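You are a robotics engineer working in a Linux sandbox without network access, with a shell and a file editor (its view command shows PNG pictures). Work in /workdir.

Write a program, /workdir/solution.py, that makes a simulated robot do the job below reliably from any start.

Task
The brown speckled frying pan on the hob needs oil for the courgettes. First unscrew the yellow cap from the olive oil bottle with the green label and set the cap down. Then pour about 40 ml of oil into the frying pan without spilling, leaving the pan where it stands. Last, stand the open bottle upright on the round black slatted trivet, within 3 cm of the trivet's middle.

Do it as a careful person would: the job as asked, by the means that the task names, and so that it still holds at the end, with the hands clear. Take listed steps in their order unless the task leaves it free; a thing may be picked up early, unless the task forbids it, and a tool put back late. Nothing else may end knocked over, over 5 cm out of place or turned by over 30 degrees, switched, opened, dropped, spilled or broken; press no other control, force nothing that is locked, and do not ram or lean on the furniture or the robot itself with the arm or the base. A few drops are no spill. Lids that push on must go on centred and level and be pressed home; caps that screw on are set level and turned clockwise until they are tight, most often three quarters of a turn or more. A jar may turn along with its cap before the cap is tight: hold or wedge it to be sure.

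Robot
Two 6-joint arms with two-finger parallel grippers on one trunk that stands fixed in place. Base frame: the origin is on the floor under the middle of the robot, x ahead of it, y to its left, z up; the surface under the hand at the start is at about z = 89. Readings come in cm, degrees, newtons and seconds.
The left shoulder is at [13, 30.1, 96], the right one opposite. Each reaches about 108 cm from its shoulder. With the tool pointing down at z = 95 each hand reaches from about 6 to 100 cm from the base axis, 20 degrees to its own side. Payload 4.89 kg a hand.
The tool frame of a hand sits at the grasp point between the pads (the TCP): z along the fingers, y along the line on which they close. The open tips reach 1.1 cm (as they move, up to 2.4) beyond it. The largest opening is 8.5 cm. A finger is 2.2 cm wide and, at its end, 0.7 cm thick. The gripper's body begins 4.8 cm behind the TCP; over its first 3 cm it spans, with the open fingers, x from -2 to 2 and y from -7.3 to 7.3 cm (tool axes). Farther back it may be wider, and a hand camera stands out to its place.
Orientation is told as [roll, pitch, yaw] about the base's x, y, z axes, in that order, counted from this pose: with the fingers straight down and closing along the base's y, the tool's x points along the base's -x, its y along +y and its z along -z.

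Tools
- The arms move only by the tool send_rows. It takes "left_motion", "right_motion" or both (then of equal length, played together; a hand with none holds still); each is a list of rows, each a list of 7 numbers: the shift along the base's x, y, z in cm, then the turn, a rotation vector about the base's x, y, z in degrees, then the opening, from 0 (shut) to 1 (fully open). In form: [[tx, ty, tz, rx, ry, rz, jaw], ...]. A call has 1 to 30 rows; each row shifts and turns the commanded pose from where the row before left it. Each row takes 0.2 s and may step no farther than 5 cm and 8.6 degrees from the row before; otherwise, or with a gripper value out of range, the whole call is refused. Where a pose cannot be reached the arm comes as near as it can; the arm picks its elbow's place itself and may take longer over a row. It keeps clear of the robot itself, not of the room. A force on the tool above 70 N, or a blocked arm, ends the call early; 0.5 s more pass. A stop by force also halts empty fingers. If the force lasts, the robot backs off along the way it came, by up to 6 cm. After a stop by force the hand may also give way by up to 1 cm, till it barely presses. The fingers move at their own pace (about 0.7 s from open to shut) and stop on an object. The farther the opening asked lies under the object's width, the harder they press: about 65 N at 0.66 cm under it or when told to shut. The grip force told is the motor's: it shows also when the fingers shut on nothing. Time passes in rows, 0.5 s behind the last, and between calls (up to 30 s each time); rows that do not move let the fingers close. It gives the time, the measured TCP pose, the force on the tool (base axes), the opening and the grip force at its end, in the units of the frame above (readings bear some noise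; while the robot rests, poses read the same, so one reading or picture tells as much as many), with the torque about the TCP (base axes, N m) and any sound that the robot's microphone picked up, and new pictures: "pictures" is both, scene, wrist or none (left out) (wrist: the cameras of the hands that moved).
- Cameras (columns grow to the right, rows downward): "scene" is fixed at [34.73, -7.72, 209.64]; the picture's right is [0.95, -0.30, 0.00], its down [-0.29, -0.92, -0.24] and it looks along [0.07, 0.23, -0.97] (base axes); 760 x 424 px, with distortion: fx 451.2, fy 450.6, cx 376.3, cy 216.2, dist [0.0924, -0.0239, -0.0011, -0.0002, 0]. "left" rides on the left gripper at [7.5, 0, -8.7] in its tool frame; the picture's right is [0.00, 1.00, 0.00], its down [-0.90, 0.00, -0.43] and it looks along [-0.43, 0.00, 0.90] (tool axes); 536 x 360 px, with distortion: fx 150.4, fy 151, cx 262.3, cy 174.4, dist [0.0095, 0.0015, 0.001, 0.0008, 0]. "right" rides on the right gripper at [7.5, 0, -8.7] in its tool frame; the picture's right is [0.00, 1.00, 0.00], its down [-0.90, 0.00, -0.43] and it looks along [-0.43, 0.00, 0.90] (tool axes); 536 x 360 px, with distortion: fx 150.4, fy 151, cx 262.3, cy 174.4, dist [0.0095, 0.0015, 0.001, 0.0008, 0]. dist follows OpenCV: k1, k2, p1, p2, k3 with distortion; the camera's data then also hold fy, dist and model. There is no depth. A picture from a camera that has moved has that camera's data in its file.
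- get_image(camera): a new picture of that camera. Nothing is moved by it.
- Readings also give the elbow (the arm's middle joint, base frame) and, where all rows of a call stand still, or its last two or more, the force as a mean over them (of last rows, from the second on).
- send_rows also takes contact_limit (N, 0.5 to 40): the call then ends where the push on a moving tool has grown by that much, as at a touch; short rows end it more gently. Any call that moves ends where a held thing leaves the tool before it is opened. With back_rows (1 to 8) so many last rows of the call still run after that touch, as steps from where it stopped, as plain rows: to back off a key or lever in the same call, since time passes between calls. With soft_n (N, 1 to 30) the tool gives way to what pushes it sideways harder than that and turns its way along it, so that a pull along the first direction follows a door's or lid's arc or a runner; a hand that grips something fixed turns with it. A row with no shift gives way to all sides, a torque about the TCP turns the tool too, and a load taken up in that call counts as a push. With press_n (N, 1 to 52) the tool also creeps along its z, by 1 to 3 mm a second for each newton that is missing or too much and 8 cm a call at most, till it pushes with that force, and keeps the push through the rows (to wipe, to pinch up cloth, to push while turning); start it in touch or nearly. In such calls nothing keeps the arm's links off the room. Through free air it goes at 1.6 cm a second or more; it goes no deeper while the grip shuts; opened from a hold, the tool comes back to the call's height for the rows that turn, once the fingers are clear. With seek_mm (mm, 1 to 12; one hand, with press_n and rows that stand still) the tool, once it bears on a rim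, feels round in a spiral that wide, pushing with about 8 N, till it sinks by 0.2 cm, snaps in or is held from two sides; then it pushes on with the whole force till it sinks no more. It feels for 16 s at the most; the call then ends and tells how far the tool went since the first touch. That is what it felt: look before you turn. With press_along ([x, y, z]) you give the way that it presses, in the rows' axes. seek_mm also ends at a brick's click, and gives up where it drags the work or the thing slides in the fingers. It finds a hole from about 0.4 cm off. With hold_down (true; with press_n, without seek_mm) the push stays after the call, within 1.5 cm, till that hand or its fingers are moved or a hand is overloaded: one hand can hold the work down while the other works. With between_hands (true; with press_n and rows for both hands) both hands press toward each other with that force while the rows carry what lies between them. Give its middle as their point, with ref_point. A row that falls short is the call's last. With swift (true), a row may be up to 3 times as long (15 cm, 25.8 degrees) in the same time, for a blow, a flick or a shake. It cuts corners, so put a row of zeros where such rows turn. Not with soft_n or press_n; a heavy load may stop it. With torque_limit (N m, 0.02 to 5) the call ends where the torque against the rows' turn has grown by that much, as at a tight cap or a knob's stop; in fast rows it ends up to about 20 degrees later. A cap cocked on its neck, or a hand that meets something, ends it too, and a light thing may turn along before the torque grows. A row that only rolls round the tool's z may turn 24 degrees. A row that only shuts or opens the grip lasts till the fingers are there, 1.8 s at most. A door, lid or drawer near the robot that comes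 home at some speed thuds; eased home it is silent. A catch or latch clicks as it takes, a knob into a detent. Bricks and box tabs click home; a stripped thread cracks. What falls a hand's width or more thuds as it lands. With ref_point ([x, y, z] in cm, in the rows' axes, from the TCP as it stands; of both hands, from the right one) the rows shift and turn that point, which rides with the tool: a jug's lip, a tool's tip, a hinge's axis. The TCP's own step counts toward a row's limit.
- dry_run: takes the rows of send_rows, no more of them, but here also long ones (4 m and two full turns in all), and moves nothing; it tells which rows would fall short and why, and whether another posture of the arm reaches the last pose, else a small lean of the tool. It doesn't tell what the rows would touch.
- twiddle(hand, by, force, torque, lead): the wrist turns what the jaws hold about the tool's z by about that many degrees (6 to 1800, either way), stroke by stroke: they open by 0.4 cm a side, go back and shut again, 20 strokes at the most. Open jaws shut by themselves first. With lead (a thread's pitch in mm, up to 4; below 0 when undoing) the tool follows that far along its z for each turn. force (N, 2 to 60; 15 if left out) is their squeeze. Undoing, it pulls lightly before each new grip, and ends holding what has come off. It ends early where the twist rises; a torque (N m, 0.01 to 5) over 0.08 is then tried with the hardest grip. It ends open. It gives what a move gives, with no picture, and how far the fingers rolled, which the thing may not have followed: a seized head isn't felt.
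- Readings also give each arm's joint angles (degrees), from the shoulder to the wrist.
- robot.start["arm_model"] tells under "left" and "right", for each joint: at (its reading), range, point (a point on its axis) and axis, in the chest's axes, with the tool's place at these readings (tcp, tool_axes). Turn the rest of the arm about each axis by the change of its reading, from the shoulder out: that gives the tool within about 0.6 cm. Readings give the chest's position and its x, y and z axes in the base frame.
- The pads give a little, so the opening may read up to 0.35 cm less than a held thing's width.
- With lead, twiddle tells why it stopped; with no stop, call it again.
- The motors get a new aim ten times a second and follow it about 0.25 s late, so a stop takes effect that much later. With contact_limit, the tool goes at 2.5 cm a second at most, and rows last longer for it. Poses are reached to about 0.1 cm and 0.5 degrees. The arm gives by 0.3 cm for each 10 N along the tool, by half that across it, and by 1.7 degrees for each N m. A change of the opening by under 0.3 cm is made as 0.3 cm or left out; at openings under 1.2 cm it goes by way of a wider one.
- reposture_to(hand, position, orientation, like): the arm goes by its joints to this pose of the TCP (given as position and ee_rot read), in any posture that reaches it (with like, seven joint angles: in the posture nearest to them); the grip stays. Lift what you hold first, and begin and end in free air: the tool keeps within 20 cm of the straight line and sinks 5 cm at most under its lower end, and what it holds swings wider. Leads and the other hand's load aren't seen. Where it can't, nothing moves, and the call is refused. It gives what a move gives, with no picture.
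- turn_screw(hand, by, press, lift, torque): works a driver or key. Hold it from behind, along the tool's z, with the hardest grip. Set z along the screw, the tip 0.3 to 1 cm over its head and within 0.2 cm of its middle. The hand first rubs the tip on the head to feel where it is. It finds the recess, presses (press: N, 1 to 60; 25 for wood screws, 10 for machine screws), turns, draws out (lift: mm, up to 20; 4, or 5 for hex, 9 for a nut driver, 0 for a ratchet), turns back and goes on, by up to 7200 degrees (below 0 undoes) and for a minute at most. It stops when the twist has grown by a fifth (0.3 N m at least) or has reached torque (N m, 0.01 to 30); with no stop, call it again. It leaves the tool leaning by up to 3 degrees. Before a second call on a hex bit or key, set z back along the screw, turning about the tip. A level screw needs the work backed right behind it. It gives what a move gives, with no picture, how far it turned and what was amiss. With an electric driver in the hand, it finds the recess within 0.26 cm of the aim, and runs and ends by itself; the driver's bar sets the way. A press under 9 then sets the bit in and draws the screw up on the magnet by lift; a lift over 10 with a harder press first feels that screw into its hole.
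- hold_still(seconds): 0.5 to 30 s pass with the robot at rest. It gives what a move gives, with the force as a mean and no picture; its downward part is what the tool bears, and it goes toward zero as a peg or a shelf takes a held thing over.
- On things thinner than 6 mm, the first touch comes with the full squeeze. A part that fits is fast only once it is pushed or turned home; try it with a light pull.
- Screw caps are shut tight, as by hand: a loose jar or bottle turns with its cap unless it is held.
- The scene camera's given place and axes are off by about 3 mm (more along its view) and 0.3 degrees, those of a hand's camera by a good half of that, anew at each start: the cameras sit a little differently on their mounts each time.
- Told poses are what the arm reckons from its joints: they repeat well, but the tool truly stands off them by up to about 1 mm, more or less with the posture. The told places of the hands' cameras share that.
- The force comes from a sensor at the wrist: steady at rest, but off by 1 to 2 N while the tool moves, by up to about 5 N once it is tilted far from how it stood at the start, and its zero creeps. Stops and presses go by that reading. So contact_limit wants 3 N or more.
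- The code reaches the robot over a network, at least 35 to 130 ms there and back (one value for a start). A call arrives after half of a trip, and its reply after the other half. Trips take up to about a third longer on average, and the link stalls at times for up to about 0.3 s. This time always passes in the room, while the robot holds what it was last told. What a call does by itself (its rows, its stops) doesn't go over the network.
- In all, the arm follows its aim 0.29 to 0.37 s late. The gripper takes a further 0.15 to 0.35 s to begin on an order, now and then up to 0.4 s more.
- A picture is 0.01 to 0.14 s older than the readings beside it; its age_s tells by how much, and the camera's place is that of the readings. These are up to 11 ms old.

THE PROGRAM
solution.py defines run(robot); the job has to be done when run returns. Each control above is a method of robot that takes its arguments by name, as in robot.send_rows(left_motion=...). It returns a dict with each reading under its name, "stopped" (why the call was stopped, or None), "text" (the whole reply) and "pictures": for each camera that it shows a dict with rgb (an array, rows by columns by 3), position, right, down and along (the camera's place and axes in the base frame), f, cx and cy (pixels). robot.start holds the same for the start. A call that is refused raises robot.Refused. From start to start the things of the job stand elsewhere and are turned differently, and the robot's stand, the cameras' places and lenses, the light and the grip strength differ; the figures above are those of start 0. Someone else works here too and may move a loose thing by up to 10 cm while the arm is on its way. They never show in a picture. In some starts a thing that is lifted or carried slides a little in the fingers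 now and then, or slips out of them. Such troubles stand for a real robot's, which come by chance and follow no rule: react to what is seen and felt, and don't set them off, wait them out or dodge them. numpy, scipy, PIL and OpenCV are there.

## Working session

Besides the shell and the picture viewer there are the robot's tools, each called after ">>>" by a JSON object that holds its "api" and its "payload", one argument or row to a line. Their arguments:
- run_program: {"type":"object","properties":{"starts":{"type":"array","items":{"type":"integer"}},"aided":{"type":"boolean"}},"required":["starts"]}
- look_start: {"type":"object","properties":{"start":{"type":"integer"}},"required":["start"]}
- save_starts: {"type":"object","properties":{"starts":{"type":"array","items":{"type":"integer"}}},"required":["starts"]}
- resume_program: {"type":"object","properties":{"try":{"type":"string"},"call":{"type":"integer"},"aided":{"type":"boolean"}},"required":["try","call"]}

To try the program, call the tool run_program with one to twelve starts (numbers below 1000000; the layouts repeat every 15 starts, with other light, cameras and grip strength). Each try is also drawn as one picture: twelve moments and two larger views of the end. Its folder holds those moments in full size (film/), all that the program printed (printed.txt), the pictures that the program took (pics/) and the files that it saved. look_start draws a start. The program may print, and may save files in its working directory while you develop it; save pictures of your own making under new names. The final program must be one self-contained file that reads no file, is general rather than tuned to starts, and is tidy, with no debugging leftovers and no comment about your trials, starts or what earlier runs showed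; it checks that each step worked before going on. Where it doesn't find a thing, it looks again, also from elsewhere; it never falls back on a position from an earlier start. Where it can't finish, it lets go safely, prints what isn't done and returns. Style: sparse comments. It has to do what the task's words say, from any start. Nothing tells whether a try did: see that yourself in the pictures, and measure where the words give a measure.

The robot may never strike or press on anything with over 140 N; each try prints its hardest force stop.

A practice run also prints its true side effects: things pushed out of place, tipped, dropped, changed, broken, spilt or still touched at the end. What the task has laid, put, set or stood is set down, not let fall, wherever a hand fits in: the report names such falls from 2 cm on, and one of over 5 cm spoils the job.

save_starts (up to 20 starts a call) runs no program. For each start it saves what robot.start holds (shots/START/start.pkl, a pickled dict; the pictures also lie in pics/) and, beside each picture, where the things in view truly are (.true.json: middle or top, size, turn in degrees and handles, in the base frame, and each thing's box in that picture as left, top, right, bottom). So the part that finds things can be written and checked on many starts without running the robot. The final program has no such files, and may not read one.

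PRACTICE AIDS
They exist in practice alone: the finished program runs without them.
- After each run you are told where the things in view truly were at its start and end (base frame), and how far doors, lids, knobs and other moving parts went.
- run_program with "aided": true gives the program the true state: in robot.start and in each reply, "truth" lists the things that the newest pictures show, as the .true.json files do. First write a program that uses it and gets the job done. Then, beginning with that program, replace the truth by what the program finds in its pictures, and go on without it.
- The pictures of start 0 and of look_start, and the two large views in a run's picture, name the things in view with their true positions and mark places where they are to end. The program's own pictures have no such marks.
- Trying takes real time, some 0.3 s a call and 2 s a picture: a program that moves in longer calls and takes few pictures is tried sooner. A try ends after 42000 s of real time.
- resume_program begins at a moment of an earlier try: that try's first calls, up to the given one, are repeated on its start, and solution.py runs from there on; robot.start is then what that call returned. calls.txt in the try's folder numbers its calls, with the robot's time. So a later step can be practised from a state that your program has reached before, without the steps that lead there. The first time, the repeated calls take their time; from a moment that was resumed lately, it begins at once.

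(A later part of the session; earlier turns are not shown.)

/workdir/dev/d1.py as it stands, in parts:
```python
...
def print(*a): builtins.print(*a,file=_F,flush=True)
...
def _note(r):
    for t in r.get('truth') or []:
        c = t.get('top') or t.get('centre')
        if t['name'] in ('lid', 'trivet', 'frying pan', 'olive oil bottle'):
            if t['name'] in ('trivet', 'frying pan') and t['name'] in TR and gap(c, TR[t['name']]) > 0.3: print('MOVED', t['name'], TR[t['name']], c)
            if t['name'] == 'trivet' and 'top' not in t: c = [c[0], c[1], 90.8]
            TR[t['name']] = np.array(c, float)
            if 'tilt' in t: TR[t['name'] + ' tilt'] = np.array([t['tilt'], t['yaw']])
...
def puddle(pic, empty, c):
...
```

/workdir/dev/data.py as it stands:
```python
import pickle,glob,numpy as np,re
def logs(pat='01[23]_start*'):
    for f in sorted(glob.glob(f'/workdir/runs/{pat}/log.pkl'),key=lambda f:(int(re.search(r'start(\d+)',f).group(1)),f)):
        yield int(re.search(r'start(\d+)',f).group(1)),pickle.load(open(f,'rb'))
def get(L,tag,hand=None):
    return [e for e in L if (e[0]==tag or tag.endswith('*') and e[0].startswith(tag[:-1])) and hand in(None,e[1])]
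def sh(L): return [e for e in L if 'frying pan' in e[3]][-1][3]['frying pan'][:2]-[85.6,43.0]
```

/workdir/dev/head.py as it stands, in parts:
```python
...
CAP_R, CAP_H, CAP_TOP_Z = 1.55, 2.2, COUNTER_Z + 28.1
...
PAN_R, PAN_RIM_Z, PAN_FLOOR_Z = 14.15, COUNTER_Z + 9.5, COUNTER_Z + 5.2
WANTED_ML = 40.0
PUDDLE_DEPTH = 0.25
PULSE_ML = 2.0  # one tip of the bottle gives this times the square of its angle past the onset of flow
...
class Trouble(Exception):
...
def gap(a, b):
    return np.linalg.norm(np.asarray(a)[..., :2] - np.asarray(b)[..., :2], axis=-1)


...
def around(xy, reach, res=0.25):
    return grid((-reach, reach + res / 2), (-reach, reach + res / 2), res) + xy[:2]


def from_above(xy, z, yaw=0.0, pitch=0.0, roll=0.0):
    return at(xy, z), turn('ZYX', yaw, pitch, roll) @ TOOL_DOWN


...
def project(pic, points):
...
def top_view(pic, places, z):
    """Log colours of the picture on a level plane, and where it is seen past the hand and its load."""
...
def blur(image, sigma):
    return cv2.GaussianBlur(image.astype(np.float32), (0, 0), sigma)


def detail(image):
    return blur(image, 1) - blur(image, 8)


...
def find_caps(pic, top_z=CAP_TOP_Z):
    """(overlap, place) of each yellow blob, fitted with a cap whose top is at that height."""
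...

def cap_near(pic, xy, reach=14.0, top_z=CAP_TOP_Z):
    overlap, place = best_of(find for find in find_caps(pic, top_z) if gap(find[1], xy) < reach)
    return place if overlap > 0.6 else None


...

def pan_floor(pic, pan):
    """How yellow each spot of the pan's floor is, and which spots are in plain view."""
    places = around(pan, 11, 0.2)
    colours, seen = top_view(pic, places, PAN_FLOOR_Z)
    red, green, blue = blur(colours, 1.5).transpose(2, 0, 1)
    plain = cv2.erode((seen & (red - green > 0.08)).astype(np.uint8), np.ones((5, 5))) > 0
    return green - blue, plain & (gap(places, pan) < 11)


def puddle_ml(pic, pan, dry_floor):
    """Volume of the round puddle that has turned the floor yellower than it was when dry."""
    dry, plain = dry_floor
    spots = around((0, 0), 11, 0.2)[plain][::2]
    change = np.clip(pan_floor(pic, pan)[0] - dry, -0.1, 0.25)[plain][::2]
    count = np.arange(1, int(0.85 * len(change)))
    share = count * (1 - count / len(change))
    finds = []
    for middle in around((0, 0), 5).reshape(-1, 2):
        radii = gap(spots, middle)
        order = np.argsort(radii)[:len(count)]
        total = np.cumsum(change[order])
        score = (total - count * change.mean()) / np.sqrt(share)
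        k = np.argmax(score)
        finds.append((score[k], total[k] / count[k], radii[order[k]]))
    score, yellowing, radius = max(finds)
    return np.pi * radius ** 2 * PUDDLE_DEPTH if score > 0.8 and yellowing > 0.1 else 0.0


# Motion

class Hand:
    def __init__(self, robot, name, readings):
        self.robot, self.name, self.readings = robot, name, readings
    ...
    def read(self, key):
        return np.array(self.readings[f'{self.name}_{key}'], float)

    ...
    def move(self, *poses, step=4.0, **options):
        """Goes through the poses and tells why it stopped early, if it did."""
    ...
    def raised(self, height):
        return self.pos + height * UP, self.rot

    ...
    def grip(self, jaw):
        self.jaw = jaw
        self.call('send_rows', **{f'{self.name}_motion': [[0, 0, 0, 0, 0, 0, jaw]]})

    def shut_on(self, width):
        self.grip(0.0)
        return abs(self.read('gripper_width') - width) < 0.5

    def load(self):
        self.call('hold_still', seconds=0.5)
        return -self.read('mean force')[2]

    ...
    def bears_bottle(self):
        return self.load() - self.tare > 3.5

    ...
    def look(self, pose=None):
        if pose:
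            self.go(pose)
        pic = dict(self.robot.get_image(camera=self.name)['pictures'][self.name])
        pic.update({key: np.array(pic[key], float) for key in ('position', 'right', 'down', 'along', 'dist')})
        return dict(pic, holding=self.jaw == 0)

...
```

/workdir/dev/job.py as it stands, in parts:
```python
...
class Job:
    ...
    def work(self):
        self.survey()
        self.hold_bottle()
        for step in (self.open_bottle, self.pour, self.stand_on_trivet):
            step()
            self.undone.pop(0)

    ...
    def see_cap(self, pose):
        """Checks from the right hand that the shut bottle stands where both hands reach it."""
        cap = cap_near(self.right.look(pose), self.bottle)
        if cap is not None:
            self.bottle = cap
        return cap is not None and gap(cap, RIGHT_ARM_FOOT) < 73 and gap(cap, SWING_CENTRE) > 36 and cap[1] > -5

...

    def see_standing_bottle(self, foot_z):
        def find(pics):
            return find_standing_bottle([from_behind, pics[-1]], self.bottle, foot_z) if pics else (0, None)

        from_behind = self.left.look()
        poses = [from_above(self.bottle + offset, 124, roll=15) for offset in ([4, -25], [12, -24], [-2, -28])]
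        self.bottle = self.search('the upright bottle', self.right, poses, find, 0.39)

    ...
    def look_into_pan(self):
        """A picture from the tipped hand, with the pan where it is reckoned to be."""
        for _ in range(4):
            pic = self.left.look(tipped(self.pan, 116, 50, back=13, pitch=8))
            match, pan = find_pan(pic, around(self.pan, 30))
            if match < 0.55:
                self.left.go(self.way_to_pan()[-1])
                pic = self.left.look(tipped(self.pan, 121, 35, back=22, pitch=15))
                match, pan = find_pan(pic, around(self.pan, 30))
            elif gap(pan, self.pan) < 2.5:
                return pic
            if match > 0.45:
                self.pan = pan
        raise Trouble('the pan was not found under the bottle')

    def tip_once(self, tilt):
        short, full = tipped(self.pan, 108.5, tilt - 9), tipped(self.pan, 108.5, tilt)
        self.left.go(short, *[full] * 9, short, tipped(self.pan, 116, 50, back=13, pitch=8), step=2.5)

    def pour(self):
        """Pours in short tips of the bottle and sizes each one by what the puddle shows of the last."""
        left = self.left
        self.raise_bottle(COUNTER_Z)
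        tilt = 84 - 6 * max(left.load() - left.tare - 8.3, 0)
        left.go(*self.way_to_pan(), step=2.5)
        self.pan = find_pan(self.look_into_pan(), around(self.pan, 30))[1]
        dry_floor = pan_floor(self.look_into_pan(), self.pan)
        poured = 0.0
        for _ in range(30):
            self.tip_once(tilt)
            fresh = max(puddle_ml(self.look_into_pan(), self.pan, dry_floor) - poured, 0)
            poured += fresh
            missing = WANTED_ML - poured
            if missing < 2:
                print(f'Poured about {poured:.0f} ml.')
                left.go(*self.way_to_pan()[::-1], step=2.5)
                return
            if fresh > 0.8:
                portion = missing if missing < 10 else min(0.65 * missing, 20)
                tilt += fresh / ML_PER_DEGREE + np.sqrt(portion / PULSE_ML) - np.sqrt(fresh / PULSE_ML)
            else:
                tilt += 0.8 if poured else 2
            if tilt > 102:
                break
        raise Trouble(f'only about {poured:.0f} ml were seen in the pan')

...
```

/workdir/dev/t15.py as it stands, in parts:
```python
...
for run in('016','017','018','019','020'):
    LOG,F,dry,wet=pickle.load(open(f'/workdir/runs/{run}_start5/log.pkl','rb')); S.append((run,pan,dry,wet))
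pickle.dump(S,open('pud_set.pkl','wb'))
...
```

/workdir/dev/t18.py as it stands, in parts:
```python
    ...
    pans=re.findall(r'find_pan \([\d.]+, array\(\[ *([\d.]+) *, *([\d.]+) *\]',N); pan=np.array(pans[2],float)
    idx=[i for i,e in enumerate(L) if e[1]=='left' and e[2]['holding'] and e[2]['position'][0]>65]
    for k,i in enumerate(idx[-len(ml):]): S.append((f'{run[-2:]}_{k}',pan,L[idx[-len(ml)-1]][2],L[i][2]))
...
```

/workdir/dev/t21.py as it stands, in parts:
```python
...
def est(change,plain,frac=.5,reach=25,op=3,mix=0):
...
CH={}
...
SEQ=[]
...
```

```bash
cd /workdir/dev; cat > cal3.py <<'E'
from t21 import *
pan=np.array([99.5,39.6]); ds=[]
def view(p):
    q={k:(np.array(v,float) if k in('position','right','down','along','dist') else v) for k,v in p.items()}
    G=around(pan,11,.2); px=project(q,np.dstack([G,np.full(G.shape[:2],94.2)]))
    c=blur(np.log(cv2.remap(q['rgb'],px[...,0],px[...,1],cv2.INTER_CUBIC).astype(np.float32)+8),1.3)
    return c,(cv2.erode((c[...,0]-c[...,1]>.16).astype(np.uint8),np.ones((5,5)))>0)&(gap(G,pan)<11)
for run in ('016','017','018','019','020'):
    LOG,F,dry,wet=pickle.load(open(f'/workdir/runs/{run}_start5/log.pkl','rb'))
    d,m0=view(LOG[0][2]); A=[];T=[]
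    for t,t2,p in LOG[1:]:
        v,m=view(p); A.append(est(v-d,m0&m,.5,41,3)); T.append((t2 or t+.1)-p['age_s'])
    A,T=np.array(A),np.array(T); f=np.array([x[:3] for x in F[1:-1]]); res=[]
    for lag in(.0,.25,.5):
        a=np.interp(f[:,1]-lag,T[:-1],A[:-1]); res.append((f[-1,2]-f[0,2])/(a[-1]-a[0])/.008976)
    print(run,A.round(),'wrist',round(est(*CH[run],.5,41,3)),np.round(res,3)); ds.append(res)
print(np.mean(ds,0).round(3),(np.std(ds,0,ddof=1)/5**.5).round(3))
A={n:est(*CH[n],.5,41,3) for n in D}; ids=sorted({s for s,_,_ in SEQ})
for shift in (.3,.4,.5,.6,.7):
    def res(x):
        r=[]
        for s,T,N in SEQ:
            v=0;o=x[2+ids.index(s)]
            for t,n in zip(T,N):
                p=x[0]*max(t-o-v*shift/100,0)**x[1]; r.append((v+p-A[n])/(8+.05*p)); v=A[n]
        return r
    f=least_squares(res,[15,1.5]+[89.5]*len(ids)); print(shift,f.x[:2].round(2),round(f.cost,2))
E
python3 cal3.py
```

```text
016 [  0.  51.  94. 124. 148. 203. 195. 216. 234. 250. 272.] wrist 262 [0.265 0.257 0.249]
017 [ 66. 114. 160. 223. 219. 266. 278. 299.] wrist 284 [0.235 0.226 0.217]
018 [  0.  54.  87. 116. 142. 181. 185. 221.] wrist 218 [0.243 0.227 0.212]
019 [  0.  65. 122. 162. 241. 259. 239. 267.] wrist 291 [0.285 0.26  0.239]
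020 [  0.  70. 108. 139. 193. 194. 208. 234. 285.] wrist 245 [0.267 0.253 0.24 ]
[0.259 0.244 0.231] [0.009 0.008 0.007]
0.3 [20.93  1.21] 6.75
0.4 [23.81  1.14] 6.05
0.5 [27.98  1.05] 5.9
0.6 [34.83  0.89] 6.28
0.7 [41.22  0.76] 7.17
```

```bash
cd /workdir/dev; cat > t22.py <<'E'
from head import *
import pickle
ims=[]
for s in (40,41,42,43,44,48):
    L=pickle.load(open(f'/workdir/runs/021_start{s}/log.pkl','rb'))
    for t,h,p in L:
        if h=='right' and abs(p['position'][2]-135)<9 and p['along'][1]>.4 and float(t)<100 and abs(p['position'][1]+37)<8:
            f=sorted(find_caps(p),key=lambda f:gap(f[1],(47,9)))[:1]; print(s,t,[(round(a,2),b.round(1)) for a,b in f])
            u,v=project(p,np.array([[46,9,116.]]))[0].astype(int)
            ims.append(cv2.resize(p['rgb'][max(v-30,0):max(v-30,0)+60,u-30:u+30,::-1],(180,180),interpolation=cv2.INTER_NEAREST))
cv2.imwrite('/tmp/a.png',np.hstack(ims))
E
python3 t22.py
```

```text
40 46.9 [(0.75, array([48.1,  9.6]))]
41 44.2 [(0.62, array([46.1,  9.3]))]
42 47.6 [(0.66, array([46.7,  9. ]))]
43 45.6 [(0.62, array([43.5, 12.9]))]
44 44.3 [(0.58, array([45.2,  9.1]))]
44 85.3 [(0.61, array([45.8,  8.7]))]
48 44.6 [(0.72, array([46.9,  9.7]))]
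```

View /tmp/a.png

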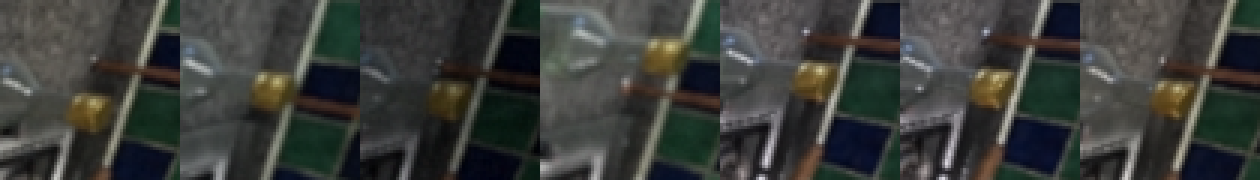

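```bash
cd /workdir/dev; python3 - <<'E'
h=open('head.py').read()
a=h.index("def pan_floor"); b=h.index("# Motion")
h=h[:a]+'''def pan_floor(pic, pan):
    """Log colours of the pan's floor, and which spots of it are in plain view."""
    places = around(pan, 11, FLOOR_STEP)
    colours, seen = top_view(pic, places, PAN_FLOOR_Z)
    colours = blur(colours, 1.3)
    plain = morph(seen & (colours[..., 0] - colours[..., 1] > 0.08), cv2.MORPH_ERODE, 5)
    return colours, plain & (gap(places, pan) < 11)


def puddle_ml(pic, pan, dry_floor):
    """Volume of the round puddle. Its thick parts yellow the floor; its thin rim only darkens it."""
    dry, plain = dry_floor
    red, green, blue = (pan_floor(pic, pan)[0] - dry).transpose(2, 0, 1)
    yellow, bare = morph(plain & (green - blue > 0.1), cv2.MORPH_OPEN, 5), plain & (green - blue < 0.05)
    if not yellow.any():
        return 0.0
    if not bare.any():
        raise Trouble('the edge of the oil in the pan cannot be seen')
    dark = red < (np.median(red[bare]) + np.median(red[yellow])) / 2
    wet = yellow | morph(plain & dark & morph(yellow, cv2.MORPH_DILATE, 41), cv2.MORPH_OPEN, 3)
    hull = cv2.fillConvexPoly(np.zeros(wet.shape, np.uint8), cv2.convexHull(cv2.findNonZero(wet.astype(np.uint8))), 1)
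    edge = np.argwhere(morph(hull, cv2.MORPH_GRADIENT, 3) & morph(plain, cv2.MORPH_ERODE, 7)) * FLOOR_STEP
    x, y, rest = np.linalg.lstsq(np.column_stack([2 * edge, np.ones(len(edge))]), (edge ** 2).sum(1), rcond=None)[0]
    return np.pi * (x * x + y * y + rest) * PUDDLE_DEPTH


def past_onset(ml):
    """How far past the onset of flow one tip of the bottle has to go to give that much."""
    return (ml / 5.5) ** 0.83


'''+h[b:]
h=h.replace('''def detail(image):''','''def morph(mask, operation, size):
    disc = cv2.getStructuringElement(cv2.MORPH_ELLIPSE, (size, size))
    return cv2.morphologyEx(mask.astype(np.uint8), operation, disc) > 0


def detail(image):''')
a=h.index("PUDDLE_DEPTH = "); b=h.index("UP = ")
h=h[:a]+'''PUDDLE_DEPTH, FLOOR_STEP = 0.24, 0.2
ML_PER_DEGREE = 47.0  # the onset of flow moves on by one degree for this much oil gone

'''+h[b:]
open('head.py','w').write(h)
j=open('job.py').read()
j=j.replace("portion = missing if missing < 10 else min(0.65 * missing, 20)","portion = missing if missing < 12 else min(0.65 * missing, 20)")
j=j.replace("np.sqrt(portion / PULSE_ML) - np.sqrt(fresh / PULSE_ML)","past_onset(portion) - past_onset(fresh)").replace("tilt += 0.8 if poured else 2","tilt += 0.6 if poured else 2")
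j=j.replace("elif gap(pan, self.pan) < 2.5:","elif gap(pan, self.pan) < 1.6:")
open('job.py','w').write(j)
E
cat > t23.py <<'E'
from head import *
import pickle,glob
S=pickle.load(open('pud_set.pkl','rb'))
print(*[f'{n}:{puddle_ml(w,pan,pan_floor(d,pan)):.1f}' for n,pan,d,w in S])
print('cross-start dry pairs',*[f'{puddle_ml(b[2],b[1],pan_floor(a[2],a[1])):.0f}' for a,b in zip(S[:12],S[1:13])])
out=[]
for f in sorted(glob.glob('/workdir/runs/021*/log.pkl')):
    for t,h,p in pickle.load(open(f,'rb')):
        for o,xy in find_caps(p):
            if o>.35: out.append((round(o,2),tuple(xy.round().astype(int).tolist()),f[-10:-8],t,h[0]))
print([o for o in sorted(out) if o[0]<.66])
E
python3 t23.py
```

```text
s1:32.0 s2:36.0 s4:33.4 s5:34.9 s6:34.6 s7:32.6 s8:36.8 s9:34.8 s10:33.0 s11:35.6 s12:43.6 s13:31.4 s14:44.1 dry3_15:0.0 dry3_16:0.0 r14_14:0.0 r14_15:0.0 r14_16:0.0 r14_17:0.0 r14_18:14.8 r14_19:27.4 016:64.2 017:70.8 018:53.1 019:72.0 020:60.1 40_0:0.0 40_1:0.0 40_2:0.0 40_3:0.0 40_4:5.6 40_5:19.8 40_6:36.8 40_7:45.8 41_0:0.0 41_1:0.0 41_2:0.0 41_3:0.0 41_4:4.3 41_5:24.7 41_6:41.9 42_0:0.0 42_1:0.0 42_2:0.0 42_3:0.0 42_4:9.0 42_5:24.1 42_6:38.2 42_7:48.4 43_0:0.0 43_1:0.0 43_2:0.0 43_3:1.8 43_4:20.1 43_5:33.6 43_6:50.0 44_0:0.0 44_1:0.0 44_2:0.0 44_3:4.1 44_4:17.6 44_5:38.2 44_6:52.8 48_0:0.0 48_1:0.0 48_2:0.0 48_3:0.0 48_4:4.9 48_5:26.5 48_6:45.2
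cross-start dry pairs 0 0 0 72 0 0 0 27 0 0 0 0
[(0.35, (57, 57), '41', '3.4', 'l'), (0.36, (53, 57), '48', '7.4', 'l'), (0.36, (81, 18), '43', '63.5', 'r'), (0.37, (52, 57), '42', '9.1', 'l'), (0.37, (57, 62), '43', '4.4', 'l'), (0.37, (82, 12), '42', '76.5', 'r'), (0.37, (82, 13), '48', '62.6', 'r'), (0.38, (84, 15), '41', '9.3', 'l'), (0.39, (47, 58), '44', '7.0', 'l'), (0.39, (53, 57), '48', '3.2', 'l'), (0.39, (83, 13), '41', '62.3', 'r'), (0.4, (51, 61), '40', '8.5', 'l'), (0.41, (52, 57), '42', '4.6', 'l'), (0.41, (52, 62), '40', '4.2', 'l'), (0.41, (84, 14), '48', '9.0', 'l'), (0.42, (53, 58), '42', '14.8', 'l'), (0.43, (47, 58), '44', '50.6', 'l'), (0.43, (69, 28), '41', '3.4', 'l'), (0.43, (84, 16), '48', '3.2', 'l'), (0.45, (57, 61), '43', '14.6', 'l'), (0.46, (83, 17), '42', '4.6', 'l'), (0.47, (84, 16), '41', '3.4', 'l'), (0.48, (67, 25), '41', '13.2', 'l'), (0.48, (69, -12), '44', '252.2', 'r'), (0.5, (47, 58), '44', '2.6', 'l'), (0.5, (69, -12), '44', '235.4', 'r'), (0.5, (69, -12), '44', '239.1', 'r'), (0.5, (69, -12), '44', '250.8', 'r'), (0.52, (82, -7), '43', '217.7', 'r'), (0.52, (83, -12), '41', '212.8', 'r'), (0.54, (80, 16), '40', '10.9', 'l'), (0.54, (82, -7), '43', '206.0', 'r'), (0.54, (82, -7), '43', '219.2', 'r'), (0.54, (83, 15), '42', '10.8', 'l'), (0.55, (82, -7), '43', '203.4', 'r'), (0.57, (83, -13), '41', '199.7', 'r'), (0.58, (45, 9), '44', '44.3', 'r'), (0.58, (83, -13), '41', '211.2', 'r'), (0.59, (55, 51), '41', '9.3', 'l'), (0.59, (83, -13), '41', '196.8', 'r'), (0.59, (84, 18), '43', '10.8', 'l'), (0.6, (47, 57), '44', '52.2', 'l'), (0.61, (46, 9), '44', '85.3', 'r'), (0.62, (43, 13), '43', '45.6', 'r'), (0.62, (46, 9), '41', '44.2', 'r'), (0.63, (49, 35), '40', '4.2', 'l'), (0.63, (74, -11), '40', '208.5', 'r'), (0.63, (74, -11),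 '40', '219.7', 'r'), (0.65, (79, -18), '42', '227.7', 'r')]
```

```bash
cd /workdir/dev; python3 - <<'E'
h=open('head.py').read()
h=h.replace("def cap_near(pic, xy, reach=14.0, top_z=CAP_TOP_Z):","def cap_near(pic, xy, reach=14.0, top_z=CAP_TOP_Z, good=0.6):").replace("return place if overlap > 0.6 else None","return place if overlap > good else None")
open('head.py','w').write(h)
j=open('job.py').read()
j=j.replace("cap = cap_near(self.right.look(pose), self.bottle)\n","cap = cap_near(self.right.look(pose), self.bottle, good=0.42)\n")
j=j.replace("""        poured = 0.0
        for _ in range(30):
            self.tip_once(tilt)""","""        poured, idle_tips = 0.0, 0
        while tilt < 102 and idle_tips < 5:
            self.tip_once(tilt)""")
j=j.replace("""            else:
                tilt += 0.6 if poured else 2
            if tilt > 102:
                break
""","""            elif poured:
                tilt += 0.6
                idle_tips += 1
            else:
                tilt += 2
""")
open('job.py','w').write(j)
E
cat head.py job.py > ../solution.py; sed -n '/def pour/,/def see_trivet/p' job.py; tail -22 ../runs/013_start3/notes.txt | cut -c1-260; cat ../runs/013_start3/printed.txt | tail -5 | cut -c1-300
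```

```text
    def pour(self):
        """Pours in short tips of the bottle and sizes each one by what the puddle shows of the last."""
        left = self.left
        self.raise_bottle(COUNTER_Z)
        tilt = 84 - 6 * max(left.load() - left.tare - 8.3, 0)
        left.go(*self.way_to_pan(), step=2.5)
        self.pan = find_pan(self.look_into_pan(), around(self.pan, 30))[1]
        dry_floor = pan_floor(self.look_into_pan(), self.pan)
        poured, idle_tips = 0.0, 0
        while tilt < 102 and idle_tips < 5:
            self.tip_once(tilt)
            fresh = max(puddle_ml(self.look_into_pan(), self.pan, dry_floor) - poured, 0)
            poured += fresh
            missing = WANTED_ML - poured
            if missing < 2:
                print(f'Poured about {poured:.0f} ml.')
                left.go(*self.way_to_pan()[::-1], step=2.5)
                return
            if fresh > 0.8:
                portion = missing if missing < 12 else min(0.65 * missing, 20)
                tilt += fresh / ML_PER_DEGREE + past_onset(portion) - past_onset(fresh)
            elif poured:
                tilt += 0.6
                idle_tips += 1
            else:
                tilt += 2
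        raise Trouble(f'only about {poured:.0f} ml were seen in the pan')

    def see_trivet(self):
hover t 17.5 [37.38, 38.05, 126.88] F [-0.2, 0.0, 0.0] w 8.51 q [-18, -24, 0, 89, 66, 90, 72] lid [ 37.4  38.2 116.1] None
station [47.  9.]
capgrip t 25.5 [37.36, 38.26, 116.36] F [1.1, -0.2, 0.8] w 3.2 q [-18, -28, 0, 108, 80, 90, 72] lid [ 37.3  38.2 116.2] None
weight by cap 7.92 1.8
carried t 32.7 [47.05, 9.05, 118.04] F [-0.4, 0.3, -7.9] w 3.2 q [24, 3, 0, 82, 84, 90, 24] lid [ 47.    9.  117.8] None
down t 35.2 [47.05, 9.02, 116.39] F [-0.4, 0.3, -5.1] w 3.2 q [24, 3, 0, 84, 86, 90, 24] lid [ 47.    9.  117.8] stopped in row 9 (left hand): the force on the tool changed by as much as was asked; the commanded pose now lies on the row's line, as far along as
beside t 45.6 [44.82, -6.03, 123.95] F [2.3, -2.4, -2.6] w 8.51 q [48, 1, 0, 96, 7, -116, 0] lid [ 46.9   9.  116.1] None
pre t 57.5 [36.91, 9.93, 101.94] F [3.7, -2.2, -1.7] w 8.51 q [52, -1, 0, 134, 42, -137, 0] lid [ 46.9   9.  116.1] None
sidegrip t 68.7 [46.94, 8.99, 101.98] F [4.0, -1.7, -1.5] w 7.49 q [39, 5, 0, 127, 42, -124, 0] lid [ 46.9   9.  116.1] None
tw t 96.3 [46.72, 9.04, 117.38] F [0.0, 0.0, -0.7] w 3.24 q [40, 21, 0, 60, 81, 90, -151] lid [ 46.9   9.  116.2] it has come off its thread and is still held
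cap load 1.21
capup t 98.8 [46.71, 9.04, 121.34] F [-0.3, 0.3, -0.7] w 3.24 q [40, 22, 0, 52, 75, 90, -151] lid [ 46.9   9.  120.9] None
cap place [ 42. -20.]
capdown t 108.8 [42.15, -19.98, 91.36] F [0.2, 0.0, 0.6] w 3.2 q [13, -2, 0, 128, 126, 90, -77] lid [ 42.1 -20.2 120.7] stopped in row 18 (right hand): the force on the tool changed by as much as was asked; the commanded pose now lies on the row's line, as far
weight -2.4
    ~~~~^^^^^^^^^^^^^^^^^^^^^^^^^^^^^^^^^^^^^^^^^^^^^^^^^^^^^^^^^^^^^^^^^^^^^^^^^^^^^^^^^^^^^^^^^^^^^^^^^^^^^^^^^^^^^^^^^^^^^^^^^^^^^^^^^^^^^^^^^^^^^^^^
  File "solution.py", line 94, in go
    raise Trouble(f'the {self.name} hand did not get through ({stopped or "out of reach"})')
<run_path>.Trouble: the left hand did not get through (stopped in row 5 (left hand): the held thing left the tool; the commanded pose is now the measured one)
```

```bash
cd /workdir/dev; tail -9 ../runs/013_start3/calls.txt; grep -n "weight" -B6 -A6 d1.py | sed -n '20,50p' | cut -c1-170; grep -a -n "w 7\.[0-4]" ../runs/021_start42/notes.txt | head -8 | cut -c1-130;  grep -a -A12 "w 5.0" ../runs/021_start42/notes.txt | head -16 | cut -c1-130
```

```text
52 110.0 s send_rows
53 111.5 s send_rows
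54 111.6 s get_image
55 115.8 s send_rows
56 115.9 s get_image
57 117.8 s send_rows
58 118.8 s hold_still
59 118.9 s get_image
60 120.3 s send_rows
88-    R.go((at(cp, 122), from_above(90)), PARK); look(R, 'r5')
89:    L.go(level(B, 104), step=1); W = L.load() - f0; print('weight', W); look(L, 'lifted')
90-    lane = pan[1] - 15
91-    L.go(level(B, 108), level((52, max(B[1], 14)), 118), (at((62, lane), 121), from_side(-5)), (at((pan[0] - 18, lane), 121), from_side(-12)), step=2.5); brief('lane',
92-    aim = pan + [-1.5, -0.5]
93-    def over(tilt, pitch, back, z):
94-        rot = from_side(-12, tilt, pitch)
95-        return at(aim - back * np.array([.978, -.208]) - 14.8 * rot[:2, 0], z), rot
65:148.5 left send_rows [83.0, 30.49, 115.96] [79.7, 39.4, -108.8] F [-0.1, 0.4, -10.7] w 7.48 
66:149.5 left send_rows [83.04, 30.37, 116.01] [79.8, 39.4, -108.8] F [-0.1, 0.6, -10.2] w 7.48 
70:156.1 left send_rows [83.02, 30.42, 116.04] [79.4, 39.7, -108.5] F [-0.3, 0.6, -11.1] w 7.48 
71:157.1 left send_rows [82.99, 30.45, 115.99] [79.5, 39.7, -108.5] F [-0.5, 0.6, -10.7] w 7.48 
75:163.5 left send_rows [83.01, 30.38, 115.94] [79.7, 39.3, -108.9] F [-0.2, 0.3, -10.9] w 7.48 
76:164.5 left send_rows [82.97, 30.4, 116.04] [79.7, 39.5, -108.4] F [-0.6, 0.8, -10.2] w 7.48 
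80:171.1 left send_rows [83.03, 30.36, 115.94] [79.4, 39.7, -108.9] F [-0.4, 0.1, -10.7] w 7.43 
81:172.1 left send_rows [83.04, 30.43, 116.06] [79.6, 39.5, -108.7] F [-0.2, 0.7, -10.8] w 7.43 
```

View /workdir/runs/013_start3/film.png

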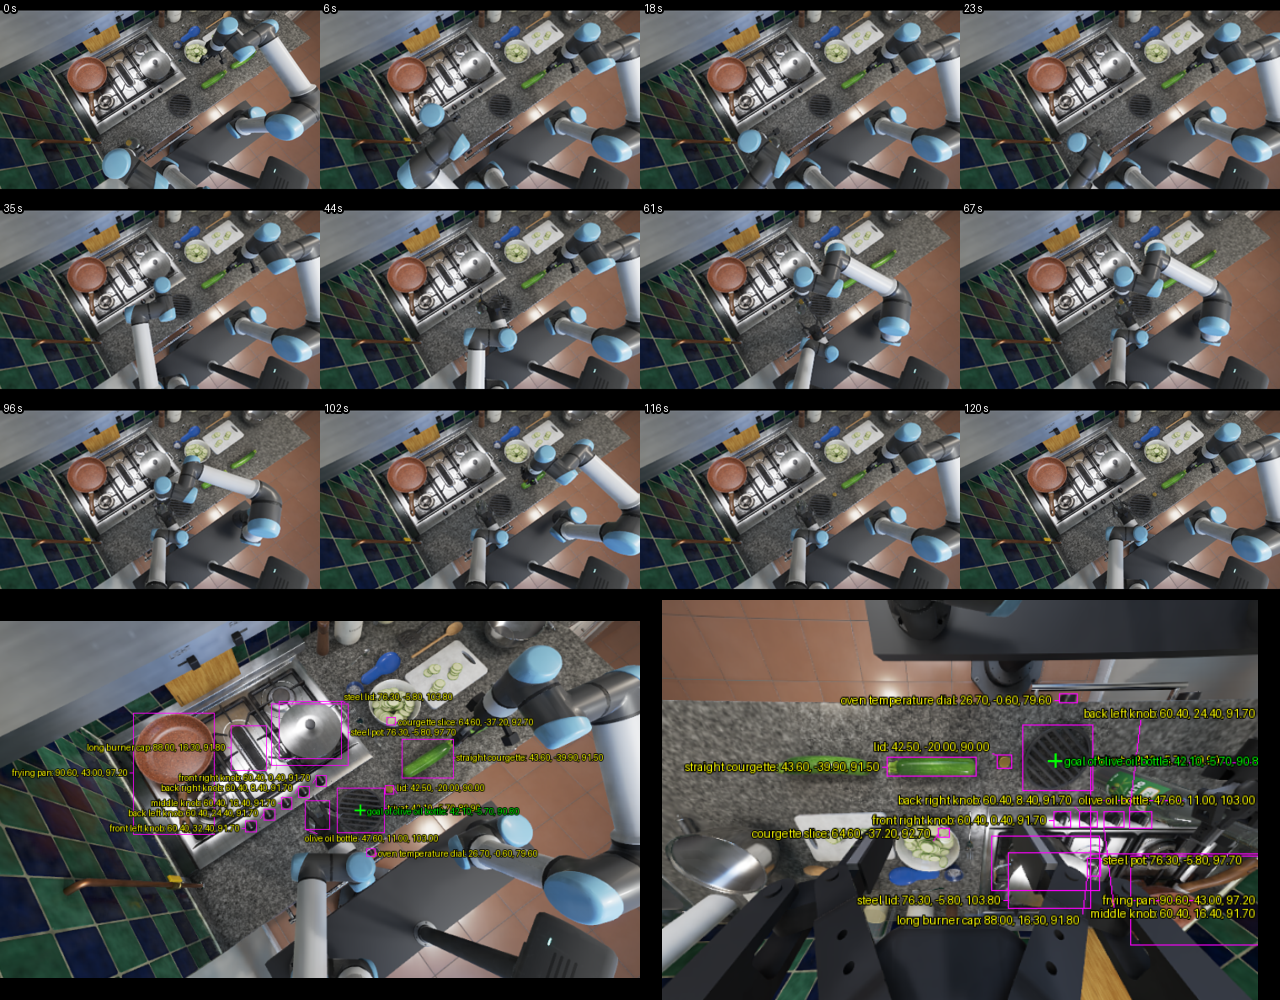

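```bash
cd /workdir/dev; cat > faults.py <<'E'


# ---- dev only: injected faults
_run2 = run
def run(robot):
    t = str(robot.start.get('truth'))
    x = next(k for k, key in ((40, '49.2'), (41, '40.5'), (42, '43.9'), (43, '47.9'), (44, '26.9'), (48, '37.4'), (0, '')) if key in t[t.find('olive oil bottle'):][:120])
    print('fault set', x)
    count = {}
    def nth(name): count[name] = count.get(name, 0) + 1; return count[name]
    def after(cls, name, extra):
        f = getattr(cls, name)
        def w(self, *a, **k):
            r = f(self, *a, **k); extra(self, nth(name)); return r
        setattr(cls, name, w)
    lift = Hand.lift_bottle
    def lift_w(self, h):
        n = nth('lift')
        if (x == 40 and n == 1) or (x == 41 and n == 2):
            print('slip at lift', n); self.grip(1.0); self.move(self.raised(h), step=0.8); self.jaw = 0.0
            return self.bears_bottle()
        return lift(self, h)
    Hand.lift_bottle = lift_w
    if x == 41:
        def off(self, n):
            if n == 2: self.bottle = self.bottle + [1.2, 0]; self.trivet = self.trivet + [-1.5, 0]
        after(Job, 'see_standing_bottle', off)
    if x == 42:
        lc = Job.lift_cap
        def lc_w(self):
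            if nth('lc') == 1:
                self.right.grip(0.6); self.right.move(self.right.raised(3.5), step=1)
            return lc(self)
        Job.lift_cap = lc_w
    if x == 43:
        sc = Job.set_cap_down
        def sc_w(self):
            if nth('sc') == 1:
                self.right.move(from_above((42, -20), 122, 90), from_above((42, -20), 99, 90)); self.right.grip(0.7); self.right.jaw = 0.0
                self.right.move(from_above((42, -20), 105, 90)); self.right.shut_on(3.2); self.right.grip(1.0); return False
            return sc(self)
        Job.set_cap_down = sc_w
    if x == 44:
        def s1(self, n): self.bottle = self.bottle + [6, -7]
        after(Job, 'survey', s1)
        def s2(self, n):
            if n == 1: self.bottle = self.bottle + [-4, -6]
        after(Job, 'see_cap', s2)
    if x in (48, 40):
        def s3(self, n): self.pan = self.pan + ([-7, 6] if x == 48 else [5, -8])
        after(Job, 'open_bottle', s3)
        def s4(self, n): self.trivet = self.trivet + ([7, 6] if x == 48 else [-4, -9])
        after(Job, 'pour', s4)
    _run2(robot)
E
cat head.py job.py dbg.py faults.py > ../solution.py; python3 - <<'E'
import json,glob,pickle
f=sorted(glob.glob('/workdir/shots/*/pics/*.true.json'))[0]; print(f, open(f).read()[:420])
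print(sorted(glob.glob('/workdir/shots/*'))[:30])
E
grep -n "truth" d1.py core.py data.py | head -5 | cut -c1-220; python3 - <<'E'
import pickle
L=pickle.load(open('/workdir/runs/013_start3/log.pkl','rb')); print(str(L[0][3])[:600])
E
```

```text
/workdir/shots/0/pics/000_left.true.json {"time_s": 0.0, "things": [{"name": "olive oil bottle", "centre": [40.9, 23.3, 102.9], "size": [7.6, 7.6, 27.8], "yaw": 61.0, "tilt": 0, "foot_top_z": [89.0, 116.8], "box": [136, 136, 210, 193]}, {"name": "frying pan", "centre": [85.6, 43.0, 97.2], "size": [47.3, 28.3, 7.4], "yaw": 159.0, "tilt": 0, "foot_top_z": [93.5, 100.9], "handles": [[72.4, 48.0, 99.1]], "box": [217, 224, 288, 277]}, {"name": "trivet", "top": [
['/workdir/shots/0', '/workdir/shots/1', '/workdir/shots/10', '/workdir/shots/11', '/workdir/shots/12', '/workdir/shots/13', '/workdir/shots/14', '/workdir/shots/15', '/workdir/shots/16', '/workdir/shots/17', '/workdir/shots/18', '/workdir/shots/19', '/workdir/shots/2', '/workdir/shots/20', '/workdir/shots/21', '/workdir/shots/22', '/workdir/shots/23', '/workdir/shots/24', '/workdir/shots/25', '/workdir/shots/26', '/workdir/shots/27', '/workdir/shots/28', '/workdir/shots/29', '/workdir/shots/3', '/workdir/shots/30', '/workdir/shots/31', '/workdir/shots/32', '/workdir/shots/33', '/workdir/shots/34', '/workdir/shots/35']
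d1.py:8:    for t in r.get('truth') or []:
d1.py:18:    LOG.append((tag, h.name, pic, {k: v.copy() for k, v in TR.items()}, h.state['clock'], {k: v for k, v in h.state.items() if k not in ('pictures', 'truth', 'text', 'arm_model')}))
{'olive oil bottle': array([ 37.4,  38.2, 102.9]), 'olive oil bottle tilt': array([ 0., 85.]), 'frying pan': array([90.6, 43. , 97.2]), 'frying pan tilt': array([  0., 159.]), 'trivet': array([42.1, -5.7, 90.8]), 'lid': array([ 37.4,  38.2, 116.1]), 'lid tilt': array([ 0., 85.]), 'trivet tilt': array([   0., -130.])}
```

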